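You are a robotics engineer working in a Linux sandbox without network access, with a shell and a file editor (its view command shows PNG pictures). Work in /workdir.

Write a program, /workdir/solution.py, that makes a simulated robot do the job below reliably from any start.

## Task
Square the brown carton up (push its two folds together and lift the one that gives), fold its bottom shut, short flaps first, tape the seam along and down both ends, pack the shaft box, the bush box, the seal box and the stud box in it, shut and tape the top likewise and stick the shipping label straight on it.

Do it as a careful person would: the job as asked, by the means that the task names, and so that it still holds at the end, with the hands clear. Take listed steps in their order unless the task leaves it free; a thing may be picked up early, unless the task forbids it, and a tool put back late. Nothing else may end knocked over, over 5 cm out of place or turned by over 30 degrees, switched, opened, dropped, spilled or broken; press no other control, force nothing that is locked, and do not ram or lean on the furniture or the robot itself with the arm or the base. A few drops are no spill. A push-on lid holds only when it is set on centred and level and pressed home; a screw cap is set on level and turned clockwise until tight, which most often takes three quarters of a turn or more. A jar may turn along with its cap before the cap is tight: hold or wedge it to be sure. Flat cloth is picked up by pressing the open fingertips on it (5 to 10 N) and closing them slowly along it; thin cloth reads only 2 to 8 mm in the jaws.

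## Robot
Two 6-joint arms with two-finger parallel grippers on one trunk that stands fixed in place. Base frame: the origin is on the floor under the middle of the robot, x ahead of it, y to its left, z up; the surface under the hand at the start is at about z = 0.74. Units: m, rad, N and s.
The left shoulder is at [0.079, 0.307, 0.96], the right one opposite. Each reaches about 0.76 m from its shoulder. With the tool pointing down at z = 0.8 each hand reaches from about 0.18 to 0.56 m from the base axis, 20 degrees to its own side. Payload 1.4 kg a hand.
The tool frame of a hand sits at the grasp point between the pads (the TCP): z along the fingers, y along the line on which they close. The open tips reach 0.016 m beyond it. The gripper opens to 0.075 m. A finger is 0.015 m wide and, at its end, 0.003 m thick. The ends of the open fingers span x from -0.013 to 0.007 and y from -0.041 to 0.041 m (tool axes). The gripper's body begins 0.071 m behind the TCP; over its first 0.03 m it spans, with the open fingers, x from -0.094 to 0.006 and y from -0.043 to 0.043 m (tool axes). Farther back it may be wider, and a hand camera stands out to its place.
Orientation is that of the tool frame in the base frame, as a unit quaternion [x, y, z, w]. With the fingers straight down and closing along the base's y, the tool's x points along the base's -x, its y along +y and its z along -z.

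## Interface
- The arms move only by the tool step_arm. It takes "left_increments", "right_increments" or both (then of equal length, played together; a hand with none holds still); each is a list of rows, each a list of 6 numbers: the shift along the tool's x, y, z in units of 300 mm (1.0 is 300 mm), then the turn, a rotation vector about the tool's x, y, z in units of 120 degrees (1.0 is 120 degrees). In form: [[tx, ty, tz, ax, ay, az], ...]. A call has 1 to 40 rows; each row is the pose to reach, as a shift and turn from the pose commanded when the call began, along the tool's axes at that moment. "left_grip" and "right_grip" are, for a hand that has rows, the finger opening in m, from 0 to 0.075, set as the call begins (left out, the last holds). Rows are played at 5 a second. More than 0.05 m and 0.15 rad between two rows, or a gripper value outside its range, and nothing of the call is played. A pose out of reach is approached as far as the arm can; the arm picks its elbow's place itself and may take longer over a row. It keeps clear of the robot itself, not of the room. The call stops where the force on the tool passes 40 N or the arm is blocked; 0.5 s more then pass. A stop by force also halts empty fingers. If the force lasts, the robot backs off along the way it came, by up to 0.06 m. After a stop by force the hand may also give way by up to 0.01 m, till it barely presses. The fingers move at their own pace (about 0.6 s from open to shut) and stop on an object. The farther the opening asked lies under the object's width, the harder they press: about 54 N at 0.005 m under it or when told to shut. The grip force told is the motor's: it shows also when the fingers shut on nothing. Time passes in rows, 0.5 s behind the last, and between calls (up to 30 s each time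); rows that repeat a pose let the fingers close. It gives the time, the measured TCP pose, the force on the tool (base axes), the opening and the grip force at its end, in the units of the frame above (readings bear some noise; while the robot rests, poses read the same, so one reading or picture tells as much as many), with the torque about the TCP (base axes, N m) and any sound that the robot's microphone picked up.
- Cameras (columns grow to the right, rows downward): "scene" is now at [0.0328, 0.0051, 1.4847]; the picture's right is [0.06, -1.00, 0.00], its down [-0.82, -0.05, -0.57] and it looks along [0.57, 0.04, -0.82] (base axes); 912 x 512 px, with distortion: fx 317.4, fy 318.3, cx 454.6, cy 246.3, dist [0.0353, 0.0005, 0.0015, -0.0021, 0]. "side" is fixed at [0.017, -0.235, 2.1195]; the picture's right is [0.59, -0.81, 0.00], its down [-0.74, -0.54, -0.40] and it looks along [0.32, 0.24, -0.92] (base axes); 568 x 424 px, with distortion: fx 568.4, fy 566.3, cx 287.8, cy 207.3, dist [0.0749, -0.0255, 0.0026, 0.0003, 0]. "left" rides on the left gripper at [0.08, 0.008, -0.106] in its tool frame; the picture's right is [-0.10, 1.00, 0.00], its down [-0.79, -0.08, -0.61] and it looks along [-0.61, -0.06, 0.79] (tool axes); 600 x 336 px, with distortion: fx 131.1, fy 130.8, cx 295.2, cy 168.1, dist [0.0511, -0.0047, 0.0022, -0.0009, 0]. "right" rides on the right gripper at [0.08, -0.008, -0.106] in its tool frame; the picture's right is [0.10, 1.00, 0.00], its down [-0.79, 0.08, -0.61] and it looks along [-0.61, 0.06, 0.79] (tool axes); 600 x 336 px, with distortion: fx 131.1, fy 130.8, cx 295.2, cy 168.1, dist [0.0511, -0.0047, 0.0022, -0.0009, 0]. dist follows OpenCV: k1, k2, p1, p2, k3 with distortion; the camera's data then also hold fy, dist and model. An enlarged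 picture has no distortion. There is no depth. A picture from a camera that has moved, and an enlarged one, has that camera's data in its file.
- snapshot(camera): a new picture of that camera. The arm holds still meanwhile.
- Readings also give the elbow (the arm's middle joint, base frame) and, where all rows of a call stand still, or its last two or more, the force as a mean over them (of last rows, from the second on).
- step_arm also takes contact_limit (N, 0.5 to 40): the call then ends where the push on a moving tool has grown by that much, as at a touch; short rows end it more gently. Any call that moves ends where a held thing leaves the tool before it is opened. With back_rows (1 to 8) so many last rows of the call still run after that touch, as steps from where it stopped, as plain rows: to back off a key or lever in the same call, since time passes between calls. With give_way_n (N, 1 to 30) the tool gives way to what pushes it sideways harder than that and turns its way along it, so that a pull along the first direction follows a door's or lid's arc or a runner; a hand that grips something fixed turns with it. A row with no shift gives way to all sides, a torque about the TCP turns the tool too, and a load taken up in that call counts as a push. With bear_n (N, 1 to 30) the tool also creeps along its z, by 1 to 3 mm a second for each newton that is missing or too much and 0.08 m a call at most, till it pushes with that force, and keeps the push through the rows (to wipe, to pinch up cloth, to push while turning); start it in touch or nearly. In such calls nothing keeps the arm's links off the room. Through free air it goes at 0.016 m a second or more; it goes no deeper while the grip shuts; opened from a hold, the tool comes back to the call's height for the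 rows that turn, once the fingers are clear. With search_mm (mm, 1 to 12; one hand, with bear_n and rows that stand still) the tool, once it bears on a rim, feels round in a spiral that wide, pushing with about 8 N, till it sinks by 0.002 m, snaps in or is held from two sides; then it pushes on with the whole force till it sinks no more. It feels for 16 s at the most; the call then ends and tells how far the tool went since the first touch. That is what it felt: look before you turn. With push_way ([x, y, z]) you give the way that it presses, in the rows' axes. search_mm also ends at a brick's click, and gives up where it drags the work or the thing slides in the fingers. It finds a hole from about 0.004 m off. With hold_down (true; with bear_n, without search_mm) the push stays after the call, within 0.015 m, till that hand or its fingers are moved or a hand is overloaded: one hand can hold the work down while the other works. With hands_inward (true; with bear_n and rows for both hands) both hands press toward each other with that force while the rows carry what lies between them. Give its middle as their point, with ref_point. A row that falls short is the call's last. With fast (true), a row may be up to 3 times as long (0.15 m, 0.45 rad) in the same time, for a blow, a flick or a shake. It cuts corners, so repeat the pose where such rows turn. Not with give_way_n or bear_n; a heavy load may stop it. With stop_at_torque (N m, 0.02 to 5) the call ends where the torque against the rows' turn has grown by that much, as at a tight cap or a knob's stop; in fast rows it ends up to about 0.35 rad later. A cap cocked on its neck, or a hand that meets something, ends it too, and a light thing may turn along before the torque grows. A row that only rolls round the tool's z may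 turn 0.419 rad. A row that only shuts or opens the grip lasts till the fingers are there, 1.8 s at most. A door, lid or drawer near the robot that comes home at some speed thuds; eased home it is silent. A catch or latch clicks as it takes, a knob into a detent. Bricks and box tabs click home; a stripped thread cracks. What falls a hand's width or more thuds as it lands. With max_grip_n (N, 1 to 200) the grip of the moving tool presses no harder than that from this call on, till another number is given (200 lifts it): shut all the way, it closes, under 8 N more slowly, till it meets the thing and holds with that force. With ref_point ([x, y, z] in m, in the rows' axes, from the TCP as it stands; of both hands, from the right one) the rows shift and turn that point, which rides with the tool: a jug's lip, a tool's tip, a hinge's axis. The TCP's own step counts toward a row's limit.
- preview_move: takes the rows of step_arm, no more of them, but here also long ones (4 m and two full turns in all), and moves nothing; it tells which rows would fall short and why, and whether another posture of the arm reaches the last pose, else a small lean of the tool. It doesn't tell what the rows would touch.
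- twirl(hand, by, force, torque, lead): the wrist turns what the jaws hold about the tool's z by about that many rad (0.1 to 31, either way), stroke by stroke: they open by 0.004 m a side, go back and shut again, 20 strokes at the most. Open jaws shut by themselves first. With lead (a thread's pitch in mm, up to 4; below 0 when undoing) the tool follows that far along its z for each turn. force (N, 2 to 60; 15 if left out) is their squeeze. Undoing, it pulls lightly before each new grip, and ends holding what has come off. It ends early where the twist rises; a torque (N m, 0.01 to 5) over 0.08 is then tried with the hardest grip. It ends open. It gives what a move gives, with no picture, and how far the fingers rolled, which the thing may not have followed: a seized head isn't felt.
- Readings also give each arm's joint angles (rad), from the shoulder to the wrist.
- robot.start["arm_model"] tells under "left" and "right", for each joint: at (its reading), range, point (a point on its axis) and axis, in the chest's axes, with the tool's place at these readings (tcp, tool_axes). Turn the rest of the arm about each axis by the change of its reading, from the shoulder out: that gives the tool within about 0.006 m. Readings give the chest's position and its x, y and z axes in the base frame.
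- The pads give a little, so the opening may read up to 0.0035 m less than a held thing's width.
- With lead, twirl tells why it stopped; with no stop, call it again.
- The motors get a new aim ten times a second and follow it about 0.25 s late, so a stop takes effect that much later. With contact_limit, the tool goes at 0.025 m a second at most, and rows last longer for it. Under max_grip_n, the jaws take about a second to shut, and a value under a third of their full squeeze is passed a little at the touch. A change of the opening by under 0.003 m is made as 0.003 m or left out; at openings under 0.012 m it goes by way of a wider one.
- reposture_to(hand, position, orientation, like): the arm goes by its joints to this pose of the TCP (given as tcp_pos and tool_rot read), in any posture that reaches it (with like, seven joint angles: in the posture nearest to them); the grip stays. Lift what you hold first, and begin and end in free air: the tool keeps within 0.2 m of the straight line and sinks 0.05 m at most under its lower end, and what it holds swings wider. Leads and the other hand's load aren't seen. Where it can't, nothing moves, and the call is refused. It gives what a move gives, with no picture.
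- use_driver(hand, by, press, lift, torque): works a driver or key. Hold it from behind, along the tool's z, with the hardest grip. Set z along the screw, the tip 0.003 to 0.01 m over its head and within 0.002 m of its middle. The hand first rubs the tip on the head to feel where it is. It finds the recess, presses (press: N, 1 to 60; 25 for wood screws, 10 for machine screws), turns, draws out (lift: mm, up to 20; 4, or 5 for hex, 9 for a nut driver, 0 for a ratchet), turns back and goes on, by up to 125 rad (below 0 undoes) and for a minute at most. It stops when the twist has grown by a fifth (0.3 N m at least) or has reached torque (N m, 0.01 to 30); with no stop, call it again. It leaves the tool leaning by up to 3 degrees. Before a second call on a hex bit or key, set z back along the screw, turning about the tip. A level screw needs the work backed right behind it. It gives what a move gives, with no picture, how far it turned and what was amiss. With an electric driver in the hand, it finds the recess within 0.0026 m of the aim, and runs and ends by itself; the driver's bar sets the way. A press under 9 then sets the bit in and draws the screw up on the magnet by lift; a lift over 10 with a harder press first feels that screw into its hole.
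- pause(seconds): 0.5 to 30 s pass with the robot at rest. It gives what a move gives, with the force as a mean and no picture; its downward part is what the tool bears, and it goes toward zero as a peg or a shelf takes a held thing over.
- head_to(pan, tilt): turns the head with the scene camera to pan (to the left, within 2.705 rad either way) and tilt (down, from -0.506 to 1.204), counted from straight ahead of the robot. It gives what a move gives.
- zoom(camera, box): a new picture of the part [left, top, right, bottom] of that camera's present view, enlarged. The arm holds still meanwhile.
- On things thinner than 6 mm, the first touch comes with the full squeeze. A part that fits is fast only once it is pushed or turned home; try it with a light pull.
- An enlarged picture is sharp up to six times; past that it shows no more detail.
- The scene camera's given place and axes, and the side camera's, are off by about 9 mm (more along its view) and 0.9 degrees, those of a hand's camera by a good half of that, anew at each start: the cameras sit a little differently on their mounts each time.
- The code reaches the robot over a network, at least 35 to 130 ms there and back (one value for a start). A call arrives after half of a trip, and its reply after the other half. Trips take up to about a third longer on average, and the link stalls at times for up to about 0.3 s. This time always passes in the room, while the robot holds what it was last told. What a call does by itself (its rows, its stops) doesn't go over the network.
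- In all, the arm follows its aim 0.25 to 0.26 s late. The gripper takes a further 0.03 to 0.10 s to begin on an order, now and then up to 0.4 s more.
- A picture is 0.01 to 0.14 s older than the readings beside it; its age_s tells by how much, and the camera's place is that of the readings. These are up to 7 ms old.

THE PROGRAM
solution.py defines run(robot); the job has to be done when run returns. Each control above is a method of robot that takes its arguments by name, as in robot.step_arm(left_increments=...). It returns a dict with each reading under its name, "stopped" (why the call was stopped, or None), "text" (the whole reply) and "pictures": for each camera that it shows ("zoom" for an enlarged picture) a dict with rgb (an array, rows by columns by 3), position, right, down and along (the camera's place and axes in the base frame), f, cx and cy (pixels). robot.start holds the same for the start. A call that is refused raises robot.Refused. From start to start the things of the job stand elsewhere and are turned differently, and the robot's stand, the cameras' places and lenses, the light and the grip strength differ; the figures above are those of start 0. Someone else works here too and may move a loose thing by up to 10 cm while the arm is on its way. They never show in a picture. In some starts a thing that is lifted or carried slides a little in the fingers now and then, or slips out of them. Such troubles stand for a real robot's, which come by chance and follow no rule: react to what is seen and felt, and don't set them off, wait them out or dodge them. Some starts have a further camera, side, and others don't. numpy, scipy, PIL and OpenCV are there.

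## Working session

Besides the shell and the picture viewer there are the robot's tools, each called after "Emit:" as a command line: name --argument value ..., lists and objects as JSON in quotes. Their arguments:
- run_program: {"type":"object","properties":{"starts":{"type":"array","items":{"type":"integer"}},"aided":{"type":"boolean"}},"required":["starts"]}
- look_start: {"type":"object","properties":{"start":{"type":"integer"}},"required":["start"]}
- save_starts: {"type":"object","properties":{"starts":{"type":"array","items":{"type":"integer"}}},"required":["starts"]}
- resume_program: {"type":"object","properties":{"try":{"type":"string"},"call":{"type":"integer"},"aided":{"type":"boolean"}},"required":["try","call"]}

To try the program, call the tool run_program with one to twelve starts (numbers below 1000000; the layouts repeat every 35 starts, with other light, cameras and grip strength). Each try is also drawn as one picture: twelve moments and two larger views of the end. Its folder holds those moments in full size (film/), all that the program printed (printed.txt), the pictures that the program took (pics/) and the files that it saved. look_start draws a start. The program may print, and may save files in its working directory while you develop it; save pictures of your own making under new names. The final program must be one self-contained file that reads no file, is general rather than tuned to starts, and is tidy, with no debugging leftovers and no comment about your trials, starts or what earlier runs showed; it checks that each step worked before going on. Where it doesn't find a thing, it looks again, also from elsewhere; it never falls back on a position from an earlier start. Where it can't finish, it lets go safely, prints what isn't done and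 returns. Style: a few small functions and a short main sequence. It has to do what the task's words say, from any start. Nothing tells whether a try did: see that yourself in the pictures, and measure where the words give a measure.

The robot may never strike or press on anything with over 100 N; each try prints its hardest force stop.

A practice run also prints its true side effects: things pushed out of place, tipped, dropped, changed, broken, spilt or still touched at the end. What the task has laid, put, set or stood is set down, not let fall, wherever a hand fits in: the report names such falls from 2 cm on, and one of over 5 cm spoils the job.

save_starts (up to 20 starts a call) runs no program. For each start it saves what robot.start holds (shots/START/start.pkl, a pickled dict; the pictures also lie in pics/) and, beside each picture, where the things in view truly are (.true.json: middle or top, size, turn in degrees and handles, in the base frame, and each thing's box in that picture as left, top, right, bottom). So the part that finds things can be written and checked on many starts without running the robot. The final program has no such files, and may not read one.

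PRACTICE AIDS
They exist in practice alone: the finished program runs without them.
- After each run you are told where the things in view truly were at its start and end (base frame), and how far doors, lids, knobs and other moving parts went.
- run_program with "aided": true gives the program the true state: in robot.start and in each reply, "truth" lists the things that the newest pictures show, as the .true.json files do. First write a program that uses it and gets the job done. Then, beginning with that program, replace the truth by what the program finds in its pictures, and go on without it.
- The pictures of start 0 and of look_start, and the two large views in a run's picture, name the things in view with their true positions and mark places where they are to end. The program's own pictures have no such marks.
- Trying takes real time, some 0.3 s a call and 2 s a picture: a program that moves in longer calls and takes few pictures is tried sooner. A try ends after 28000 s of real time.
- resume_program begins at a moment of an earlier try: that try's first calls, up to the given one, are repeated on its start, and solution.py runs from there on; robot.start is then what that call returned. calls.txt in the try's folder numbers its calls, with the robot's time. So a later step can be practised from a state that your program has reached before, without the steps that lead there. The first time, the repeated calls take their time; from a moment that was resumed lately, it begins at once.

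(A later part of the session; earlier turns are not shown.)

```bash
cd /workdir; wc -l src/*.py; cat src/a_kin.py src/b_rig.py
```

```text
   290 src/a_kin.py
   183 src/b_rig.py
    55 src/c_things.py
   601 src/d_see.py
  1122 src/e_job.py
  2251 total
"""Squares a flat carton, tapes its bottom, packs four boxes, tapes its top and labels it."""
import re
from collections import namedtuple
from itertools import islice

import cv2
import numpy as np
from scipy import ndimage
from scipy.optimize import least_squares
from scipy.spatial.transform import Rotation

# ---------------------------------------------------------------- geometry

X, Y, Z = np.eye(3)
TABLE = 0.74
HANDS = ('left', 'right')
SIGN = {'left': 1, 'right': -1}


class Trouble(Exception):
    """A step did not work."""


class Slipped(Trouble):
    """A thing has left the jaws."""

    def __init__(self, name):
        super().__init__(f'the {name} slipped from the fingers')
        self.name = name


def unit(v):
    return np.asarray(v, float) / np.linalg.norm(v)


def turn(axis, degrees):
    return Rotation.from_rotvec(np.radians(degrees) * unit(axis)).as_matrix()


def pose(p=(0, 0, 0), R=np.eye(3)):
    T = np.eye(4)
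    T[:3, :3], T[:3, 3] = R, p
    return T


def flat(x, y, yaw, z=TABLE):
    return pose([x, y, z], turn(Z, yaw))


def yaw_of(T):
    return np.degrees(np.arctan2(T[1, 0], T[0, 0]))


def wrap(degrees, period=360):
    return (degrees + period / 2) % period - period / 2


def put(T, points):
    return np.asarray(points, float) @ T[:3, :3].T + T[:3, 3]


def moved(T, shift):
    return pose(T[:3, 3] + shift, T[:3, :3])


def backed(T, distance):
    return moved(T, -distance * T[:3, 2])


def axes(z, x):
    z = unit(z)
    x = unit(x - np.dot(x, z) * z)
    return np.column_stack([x, np.cross(z, x), z])


def aim(azimuth, lean=0, side=0, roll=0):
    """Tool pointing down, then leant toward the azimuth, with the camera on the other side, and toward its left."""
    return turn(Z, azimuth) @ turn(X, side) @ turn(Y, -lean) @ axes(-Z, -X) @ turn(Z, roll)


def tip(p, R):
    """Tool pose with the fingertips at p."""
    return pose(np.asarray(p, float) - 0.016 * R[:, 2], R)


def tip_of(T):
    return put(T, 0.016 * Z)


def gap(A, B):
    return np.linalg.norm(A[:3, 3] - B[:3, 3]), Rotation.from_matrix(A[:3, :3].T @ B[:3, :3]).magnitude()


def near(A, B, distance, degrees):
    return gap(A, B)[0] < distance and gap(A, B)[1] < np.radians(degrees)


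def between(A, B, s):
    step = Rotation.from_matrix(A[:3, :3].T @ B[:3, :3]).as_rotvec()
    return pose(A[:3, 3] + s * (B[:3, 3] - A[:3, 3]), A[:3, :3] @ Rotation.from_rotvec(s * step).as_matrix())


# ---------------------------------------------------------------- the arms

LOW = np.array([-1.9, -1.536, 0.44, -1.536, -1.536, -2.059])
HIGH = np.array([1.9, 2.059, 3.054, 1.536, 1.536, 2.059])
STIFFNESS = np.array([80., 80, 80, 10, 10, 10])
UPPER, FORE, CRANK, WRIST, PALM = 0.264, 0.2522, 0.2402, 0.0739, np.array([0.044, 0, 0.1664])


def shoulder(hand):
    return np.array([0.06, 0.3 * SIGN[hand], 0.96])


def joints(hand, T):
    """Joint angles for a tool pose; out of reach, those of the stretched arm."""
    p = put(T, -PALM) - shoulder(hand)
    yaw = np.arctan2(p[1], p[0])
    x, _, z = (turn(Z, -np.degrees(yaw)) @ T[:3, :3]).T
    pitch = (np.arctan2(z[0], z[2]) + 0.5) % (2 * np.pi) - 0.5
    r, h = np.hypot(p[0], p[1]) - 0.02 - WRIST * np.sin(pitch), p[2] - WRIST * np.cos(pitch)
    c = np.clip((r * r + h * h - UPPER ** 2 - FORE ** 2) / (2 * UPPER * FORE), -1, 1)
    lift = np.arctan2(r, h) - np.arctan2(FORE * np.sqrt(1 - c * c), UPPER + FORE * c)
    elbow = np.arccos(c) + CRANK
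    x0 = np.array([np.cos(pitch), 0, -np.sin(pitch)])
    roll = np.arctan2(np.cross(x0, x) @ z, x0 @ x)
    return np.array([yaw, lift, elbow, pitch - lift - elbow, np.arcsin(np.clip(z[1], -1, 1)), roll])


def margin(hand, poses):
    """Least distance of the joints from their limits over these poses."""
    q = np.array([joints(hand, T) for T in np.reshape(poses, (-1, 4, 4))])
    return min((q - LOW).min(), (HIGH - q).min())


def chain(hand, q):
    """Shoulder, elbow, both wrist points and the wrist's motor, and the tool pose, for rows of joint angles."""
    yaw, lift, elbow, pitch, swing, roll = np.atleast_2d(q).T
    out = np.column_stack([np.cos(yaw), np.sin(yaw), 0 * yaw])
    points = [shoulder(hand) + 0.02 * out]
    for length, a in ((UPPER, lift), (FORE, lift + elbow - CRANK), (WRIST, lift + elbow + pitch),
                      (0.056, lift + elbow + pitch - np.pi / 2)):
        points.append(points[-1] + length * (np.sin(a)[:, None] * out + np.cos(a)[:, None] * Z))
    R = (Rotation.from_euler('ZYX', np.column_stack([yaw, lift + elbow + pitch, -swing]))
         * Rotation.from_rotvec(roll[:, None] * Z)).as_matrix()
    T = np.tile(np.eye(4), (len(yaw), 1, 1))
    T[:, :3, :3], T[:, :3, 3] = R, points[3] + R @ PALM
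    return np.stack(points, 1), T


def tool(hand, q):
    return chain(hand, q)[1][0]


def within(hand, T):
    """The pose T or, where a joint would pass its limit, the nearest one that has the fingertips in the same place."""
    def miss(q):
        S = tool(hand, q)
        return np.r_[30 * (tip_of(S) - tip_of(T)), Rotation.from_matrix(S[:3, :3].T @ T[:3, :3]).as_rotvec()]

    if margin(hand, T) > 0.015:
        return T
    return tool(hand, least_squares(miss, np.clip(joints(hand, T), LOW + 0.03, HIGH - 0.03), bounds=(LOW + 0.02, HIGH - 0.02), max_nfev=20).x)


def jacobian(hand, q, point):
    T = chain(hand, np.vstack([q, q + 1e-5 * np.eye(6)]))[1]
    places = (T @ np.linalg.inv(T[0]) @ np.r_[point, 1])[:, :3]
    return (places[1:] - places[0]).T / 1e-5


def lead_for(hand, T, force, point=None):
    """How far the commands of the soft joints must lead for the hand to push with this force."""
    return jacobian(hand, joints(hand, T), tip_of(T) if point is None else point).T @ force / STIFFNESS


def force_of(hand, T, lead, point=None):
    weight = np.array([1, 1, 1, 3, 3, 3.])
    J = jacobian(hand, joints(hand, T), tip_of(T) if point is None else point)
    return np.linalg.lstsq(J.T * weight[:, None], STIFFNESS * lead * weight, rcond=None)[0]


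def leading(hand, T, lead):
    """The command that is ahead of T by this lead, but not so far that the arm counts as blocked."""
    q = joints(hand, T)
    return tool(hand, np.clip(q + lead * min(1, 0.115 / (gap(tool(hand, q + lead), T)[0] + 1e-9)), LOW + 0.02, HIGH - 0.02))


def pushing(hand, T, force):
    """The command under which the hand stands at T and pushes with this force."""
    T = within(hand, T)
    return leading(hand, T, lead_for(hand, T, force))


# ---------------------------------------------------------------- keeping clear

def rod(a, b, radius, count):
    """Balls (x, y, z, radius) in a row."""
    return np.c_[np.linspace(a, b, count), np.full(count, radius)]


def hand_balls(opening):
    balls = [rod([x, -0.027, -0.084], [x, 0.027, -0.084], 0.017, 3) for x in (-0.01, -0.044, -0.078)]
    balls += [rod([-0.044, 0, -0.12], [-0.044, 0, -0.15], 0.032, 2), rod([0.01, 0, -0.128], [0.06, 0, -0.125], 0.009, 4),
              rod([0.09, 0, -0.123], [0.09, 0, -0.123], 0.02, 1)]
    for side in (1, -1):
        near, far = side * (opening / 2 + 0.002), side * (opening / 2 + 0.011)
        balls += [rod([0, near, 0.011], [-0.002, far, -0.06], 0.005, 6),
                  rod([-0.004, near, 0.011], [-0.079, far, -0.063], 0.005, 7)]
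    return np.vstack(balls)


def arm_balls(hand, q, riding):
    """Balls of the arm and of all that rides with its tool, for rows of joint angles."""
    points, T = chain(hand, q)
    parts = []
    for link, radius, shares in ((0, 0.045, (0.4, 0.6, 0.8, 1)), (1, 0.04, (0.15, 0.3, 0.45, 0.6, 0.75, 0.9)), (2, 0.038, (0, 0.5, 1)),
                                 (3, 0.033, (1,))):
        for s in shares:
            parts.append(np.c_[points[:, link] + s * (points[:, link + 1] - points[:, link]), np.full(len(T), radius)])
    carried = np.einsum('nij,bj->nbi', T[:, :3, :3], riding[:, :3]) + T[:, None, :3, 3]
    radii = np.broadcast_to(riding[:, 3:], carried.shape[:2] + (1,))
    return np.concatenate([np.stack(parts, 1), np.concatenate([carried, radii], 2)], 1)


def block(T, low, high):
    """An obstacle that spans from low to high in the frame T."""
    return T @ pose(np.add(low, high) / 2), np.subtract(high, low) / 2


def clearance(balls, blocks, others=None):
    """Least free distance of each row of balls."""
    least = np.full(len(balls), 1.0)
    for T, half in blocks:
        d = np.abs((balls[..., :3] - T[:3, 3]) @ T[:3, :3]) - half
        d = np.linalg.norm(np.maximum(d, 0), axis=-1) + np.minimum(d.max(-1), 0) - balls[..., 3]
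        least = np.minimum(least, d.min(1))
    if others is not None:
        a, b = balls[..., :3], others[:, :3]
        d = np.sqrt(np.abs((a * a).sum(-1)[..., None] + (b * b).sum(-1) - 2 * a @ b.T))
        least = np.minimum(least, (d - balls[..., 3:] - others[:, 3]).min((1, 2)))
    return least


BODY = [block(pose(), [-0.07, -0.41, 0.8], [0.175, 0.41, 0.89]), block(pose(), [-0.07, -0.04, 0.8], [0.01, 0.04, 1.5])]
LEVER = np.array([0.45, 0.45, 0.35, 0.25, 0.2, 0.12])


def route(start, goal, clear):
    """Joint angles to pass from start to goal; clear tells the free distance for rows of them."""
    ends = np.array([start, goal])
    at_ends, room = clear(ends) - 0.002, 0.03

    def length(a, b):
        return np.linalg.norm((a - b) * LEVER, axis=-1)

    def free(a, b):
        q = np.linspace(a, b, int(length(a, b) / 0.012) + 2)
        return (clear(q) >= np.minimum(room, (at_ends + 0.1 * length(q[:, None], ends)).min(1))).all()

    if free(start, goal):
        return [goal]
    chance = np.random.default_rng(0)
    trees = [[[start]], [[goal]]]
    for n in range(4000):
        room = 0.03 - 0.006 * (n // 900)
        mine, other = trees[n % 2], trees[1 - n % 2]
        spread = chance.choice([0.03, 0.07, 0.15])
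        q = np.clip(chance.choice(ends + np.outer([1, -1], goal - start) * chance.random() ** 2 / 2)
                    + chance.normal(0, spread, 6) / LEVER / 1.5, LOW + 0.08, HIGH - 0.08)
        branch = min(mine, key=lambda b: length(b[-1], q))
        if not free(branch[-1], q):
            continue
        mine.append(branch + [q])
        facing = min(other, key=lambda b: length(b[-1], q))
        if free(q, facing[-1]):
            return shortened((mine[-1] + facing[::-1])[::1 - 2 * (n % 2)], free)[1:]
    log('no way', start, goal, at_ends)
    raise Trouble('the arm found no free way')


def shortened(path, free):
    for _ in range(3):
        path = [path[0]] + [q for a, b in zip(path, path[1:]) for q in np.linspace(a, b, 4)[1:]]
        kept, i = [path[0]], 0
        while i < len(path) - 1:
            i = next((k for k in range(len(path) - 1, i + 1, -1) if free(path[i], path[k])), i + 1)
            kept.append(path[i])
        path = kept[::-1]
    return path[::-1]


# ---------------------------------------------------------------- moving

NOTHING = np.zeros((0, 4))


def increments(steps):
    return np.c_[steps[:, :3, 3] / 0.3, Rotation.from_matrix(steps[:, :3, :3]).as_rotvec() / np.radians(120)].tolist()


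class Rig:
    """The robot, with what it was last told and what is known of the room."""

    def __init__(self, robot):
        self.robot, self.now = robot, dict(robot.start)
        self.told = {hand: self.at(hand) for hand in HANDS}
        self.lead = {hand: np.zeros(6) for hand in HANDS}
        self.load = {hand: NOTHING for hand in HANDS}
        self.blocks, self.places, self.holds, self.grasps, self.missed, self.heard = {}, {}, {}, {}, {}, ''
        self.mount, self.grey, self.head, self.adrift = np.eye(4), np.zeros(3), None, set(HANDS)

    def call(self, name, **arguments):
        reply = getattr(self.robot, name)(**arguments)
        self.now.update(reply)
        self.heard += str(reply.get('heard') or '')
        return reply

    def at(self, hand):
        return pose(self.now[hand + '_tcp_pos'], Rotation.from_quat(self.now[hand + '_tool_rot']).as_matrix())

    def opening(self, hand):
        return self.now[hand + '_opening']

    def force(self, hand, point=None):
        """The hand's push, reckoned from how far it lags behind its command."""
        return force_of(hand, self.at(hand), joints(hand, self.told[hand]) - joints(hand, self.at(hand)), point)

    def play(self, rows, grip=None, **options):
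        """Runs the hands through their rows of poses; False if they were stopped."""
        count = max(map(len, rows.values()))
        for first in range(0, count, 40):
            arguments = dict(options)
            for hand, poses in rows.items():
                poses = (poses + poses[-1:] * count)[first:min(count, first + 40)]
                arguments[hand + '_increments'] = increments(np.linalg.inv(self.told[hand]) @ np.array(poses))
                if first == 0 and hand in (grip or {}):
                    arguments[hand + '_grip'] = float(grip[hand])
                self.told[hand] = poses[-1]
            reply = self.call('step_arm', **arguments)
            stopped = reply['stopped'] or any('out of reach' in key for key in reply)
            if stopped:
                self.told.update({hand: self.at(hand) for hand in rows})
                self.adrift = set(HANDS)
            self.check_holds()
            if stopped:
                row = re.search(r'row (\d+)', reply['stopped'] or '')
                done = first + int(row[1]) - 1 if row else count - 1
                self.rest = reply['stopped'] and {hand: (poses + poses[-1:] * count)[done:count] for hand, poses in rows.items()}
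                return False
        return True

    def check_holds(self):
        for hand in self.holds:
            if self.opening(hand) < 0.012:
                self.load[hand] = NOTHING
                raise Slipped(self.holds.pop(hand))

    def insist(self, goals, step, grip=None):
        """A move that goes on where a stop has cut it short, as card that slips along the fingers does."""
        return self.move(goals, step, grip) or any(self.rest and self.move(self.rest, 1.5 * step) for _ in range(3))

    def move(self, goals, step=0.025, grip=None, wait=0, **options):
        """Straight moves through the poses that goals gives for each hand, the hands in step."""
        goals = {hand: [self.told[hand]] + [within(hand, T) for T in np.reshape(poses, (-1, 4, 4))] for hand, poses in goals.items()}
        rows = {hand: [] for hand in goals}
        for legs in zip(*(zip(poses, poses[1:]) for poses in goals.values())):
            count = int(max(max(d / step, a / min(0.12, 6 * step)) for d, a in (gap(*leg) for leg in legs))) + 1
            for hand, leg in zip(goals, legs):
                rows[hand] += [between(*leg, (i + 1) / count) for i in range(count)]
        return self.play({hand: poses + poses[-1:] * wait for hand, poses in rows.items()}, grip, **options)

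    def shift(self, step=0.02, **shifts):
        """Moves hands from where they truly are, which ends any push."""
        for hand in shifts:
            self.lead[hand] = np.zeros(6)
        self.move({hand: [self.at(hand), moved(self.at(hand), shift)] for hand, shift in shifts.items()}, step)

    def grip(self, hand, opening, force=200):
        self.play({hand: [self.told[hand]] * (3 if force == 200 else 7)}, {hand: opening}, max_grip_n=force)
        return self.opening(hand)

    def level(self, hand, T):
        """The pose T at the height of what the hand bears on."""
        return moved(T, np.clip(tip_of(self.at(hand))[2] - tip_of(T)[2], -0.02, 0.02) * Z)

    def track(self, goals, cap=8, tries=1, step=0.02, grip=None, push=None):
        """Goes through the poses with the commands leading by the push and by the arms' lag, up to cap newtons more."""
        for poses in zip(*(np.reshape(poses, (-1, 4, 4)) for poses in goals.values())):
            aims = {hand: within(hand, T) for hand, T in zip(goals, poses)}
            for _ in range(tries):
                self.move({hand: leading(hand, T, self.lead[hand] + lead_for(hand, T, (push or {}).get(hand, 0 * Z))) for hand, T in aims.items()}, step, grip)
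                for hand, T in aims.items():
                    lead = self.lead[hand] + joints(hand, T) - joints(hand, self.at(hand))
                    self.lead[hand] = lead * min(1, cap / (np.linalg.norm(force_of(hand, T, lead)) + 1e-9))
                if max(gap(self.at(hand), T)[0] for hand, T in aims.items()) < 0.003:
                    break

    def riding(self, hand, opening=None):
        return np.vstack([hand_balls(self.opening(hand) if opening is None else opening), self.load[hand]])

    def obstacles(self, ignore=()):
        return BODY + [b for name, blocks in self.blocks.items() if name not in ignore for b in blocks]

    def rate(self, hand, poses, ignore=(), opening=0.0, load=NOTHING):
        """Least room to spare over these poses, in m; a tenth of a radian in a joint counts as 0.01."""
        q = np.array([joints(hand, T) for T in np.reshape(poses, (-1, 4, 4))])
        spare = 0.1 * min((q - LOW).min(), (HIGH - q).min())
        if spare < -0.012:
            return spare
        riding = np.vstack([hand_balls(opening), load])
        return min(spare, clearance(arm_balls(hand, q, riding), self.obstacles(ignore)).min())

    def anchor(self, hand):
        """Tells the hand where it is, since its command is not known exactly after a stop."""
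        T = self.at(hand)
        try:
            self.call('reposture_to', hand=hand, position=T[:3, 3].tolist(), orientation=Rotation.from_matrix(T[:3, :3]).as_quat().tolist(),
                      like=list(self.now[hand + '_joint angles']))
        except self.robot.Refused as refusal:
            log('refused', refusal)
            return
        self.told[hand] = T
        self.adrift.discard(hand)

    def allows(self, hand, T):
        """Whether the robot itself lets the hand come to this pose from ahead and above."""
        steps = np.linalg.inv(self.told[hand]) @ np.array([moved(T, [0.1, 0, 0.1]), moved(T, [0.04, 0, 0.04]), T])
        return "robot's body" not in self.robot.preview_move(**{hand + '_increments': increments(steps)})['text']

    def travel(self, hand, goal, opening=None, step=0.04):
        """Goes round everything to the goal."""
        if gap(within(hand, goal), goal)[1] > 0.35:
            raise Trouble('a place is out of reach')
        goal, other = within(hand, goal), HANDS[hand == 'left']
        others = arm_balls(other, joints(other, self.at(other)), self.riding(other))[0]
        riding, self.lead[hand] = np.vstack([self.riding(hand), self.riding(hand, opening)]), np.zeros(6)
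        for extra in (0, 0.02, 0.04):
            if hand in self.adrift:
                self.anchor(hand)
            blocks = self.obstacles() + [(T, half + extra) for T, half in BODY]
            q, rows = joints(hand, self.told[hand]), []
            for via in route(q, joints(hand, goal), lambda q: clearance(arm_balls(hand, q, riding), blocks, others)):
                probe = chain(hand, np.linspace(q, via, 21))[1]
                count = int(20 * max(max(d / step, a / 0.13) for d, a in map(gap, probe, probe[1:]))) + 1
                rows += list(chain(hand, np.linspace(q, via, count + 1)[1:])[1]) + [probe[-1]]
                q = via
            if self.play({hand: rows}, None if opening is None else {hand: opening}) or gap(self.at(hand), goal)[0] < 0.015:
                return
        raise Trouble('an arm was stopped on its way')

    def retire(self, *hands):
        """Takes the hands out of the camera's way; False if they were there already."""
        away = {hand: pose([0.2, 0.63 * SIGN[hand], 1.0], aim(55 * SIGN[hand], 8)) for hand in hands or HANDS}
        away = {hand: T for hand, T in away.items() if gap(self.at(hand), T)[0] > 0.03}
        for hand, T in away.items():
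            self.travel(hand, T)
        return bool(away)

    def withdraw(self):
        """Lifts both hands off whatever they touch and takes them aside."""
        for hand in HANDS:
            if self.at(hand)[2, 3] < 0.98:
                self.shift(**{hand: 0.05 * Z})
        self.retire()


def best(options, score, least=0.002, what='room'):
    """The option with the highest score."""
    top, choice = max(((score(option), option) for option in options), key=lambda pair: pair[0], default=(-1, None))
    if top < least:
        raise Trouble(f'there is no {what}')
    return choice
```

```bash
cd /workdir; cat src/c_things.py
```

```text
# ---------------------------------------------------------------- the things

# The carton's frame lies on the table under the middle of its walls, x across it and y along its seam.
LENGTH, WIDTH, DEPTH, FLAP = 0.122, 0.087, 0.0505, 0.086   # half sizes of the walls, and a flap's length
CREASE = {'bottom': FLAP + 2 * DEPTH, 'top': 2 * DEPTH + 0.002}   # height of the long creases with that end up
BOXES = {'shaft box': (0.096, 0.052, 0.05), 'bush box': (0.072, 0.046, 0.034),
         'seal box': (0.056, 0.05, 0.026), 'stud box': (0.084, 0.032, 0.028)}
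SHAPES = {name: [([-a / 2, -b / 2, 0], [a / 2, b / 2, c])] for name, (a, b, c) in BOXES.items()}
SHAPES.update({
    'gun': [([-0.154, -0.03, 0.01], [-0.02, -0.004, 0.048]), ([-0.02, -0.05, 0], [0.096, 0.063, 0.058]),
            ([0.09, -0.064, 0], [0.154, -0.015, 0.058])],
    'feeder': [([-0.085, -0.062, 0], [0.062, 0.062, 0.077])],
    'tipped': [([-0.137, -0.125, 0], [0.137, 0.125, 0.178])]})
for end, height in CREASE.items():
    walls = ([-0.09, -0.125, 0], [0.09, 0.125, height + 0.003])
    SHAPES[end + ' shut'] = [walls]
    SHAPES[end + ' ajar'] = [(walls[0], [0.09, 0.125, height + 0.06])]
    SHAPES[end + ' open'] = [([-0.09, -0.125, 0], [0.09, 0.125, height + FLAP])]

# The gun's frame lies under its middle as it rests on its side, x from the handle toward the roller.
ROLLER, HANDLE = np.array([0.141, -0.05, 0.029]), np.array([-0.05, -0.0168, 0.025])
GUN_BALLS = np.vstack([rod([-0.14, -0.0168, 0.029], [-0.03, -0.0168, 0.029], 0.018, 6),
                       rod([0.141, -0.05, 0.013], [0.141, -0.05, 0.045], 0.0125, 3),
                       rod([0.08, -0.03, 0.013], [0.125, -0.04, 0.013], 0.012, 3)]
                      + [rod([0.04 + 0.033 * np.cos(a), 0.0075 + 0.033 * np.sin(a), 0.024],
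                             [0.04 + 0.033 * np.cos(a), 0.0075 + 0.033 * np.sin(a), 0.035], 0.024, 2)
                         for a in np.arange(8) * np.pi / 4])


def balls_of(name, T=np.eye(4)):
    """Balls that fill the gun or a box, whose frame is T."""
    if name == 'gun':
        balls = GUN_BALLS
    else:
        a, b, c = BOXES[name]
        balls = np.vstack([rod([0.012 - a / 2, y, z], [a / 2 - 0.012, y, z], 0.013, 4)
                           for y in (0.012 - b / 2, b / 2 - 0.012) for z in (0.013, c - 0.012)])
    return np.c_[put(T, balls[:, :3]), balls[:, 3]]


def note(rig, name, T, shape=None):
    """Keeps where a thing is, for the arms to go round it."""
    rig.places[name] = T
    rig.blocks[name] = [block(T, *corners) for corners in SHAPES[shape or name]]
    return T


def note_tube(rig, C, shear):
    """Keeps where the carton lies on its long wall, opened by this angle."""
    reach = 2 * WIDTH * turn(X, -shear) @ -Y
    rig.places['carton'] = C
    rig.blocks['carton'] = [block(C, [-0.137, min(0, reach[1]) - LENGTH, 0], [0.137, max(0, reach[1]) + LENGTH, max(0.014, reach[2] + 0.005)])]
    return C, shear
```

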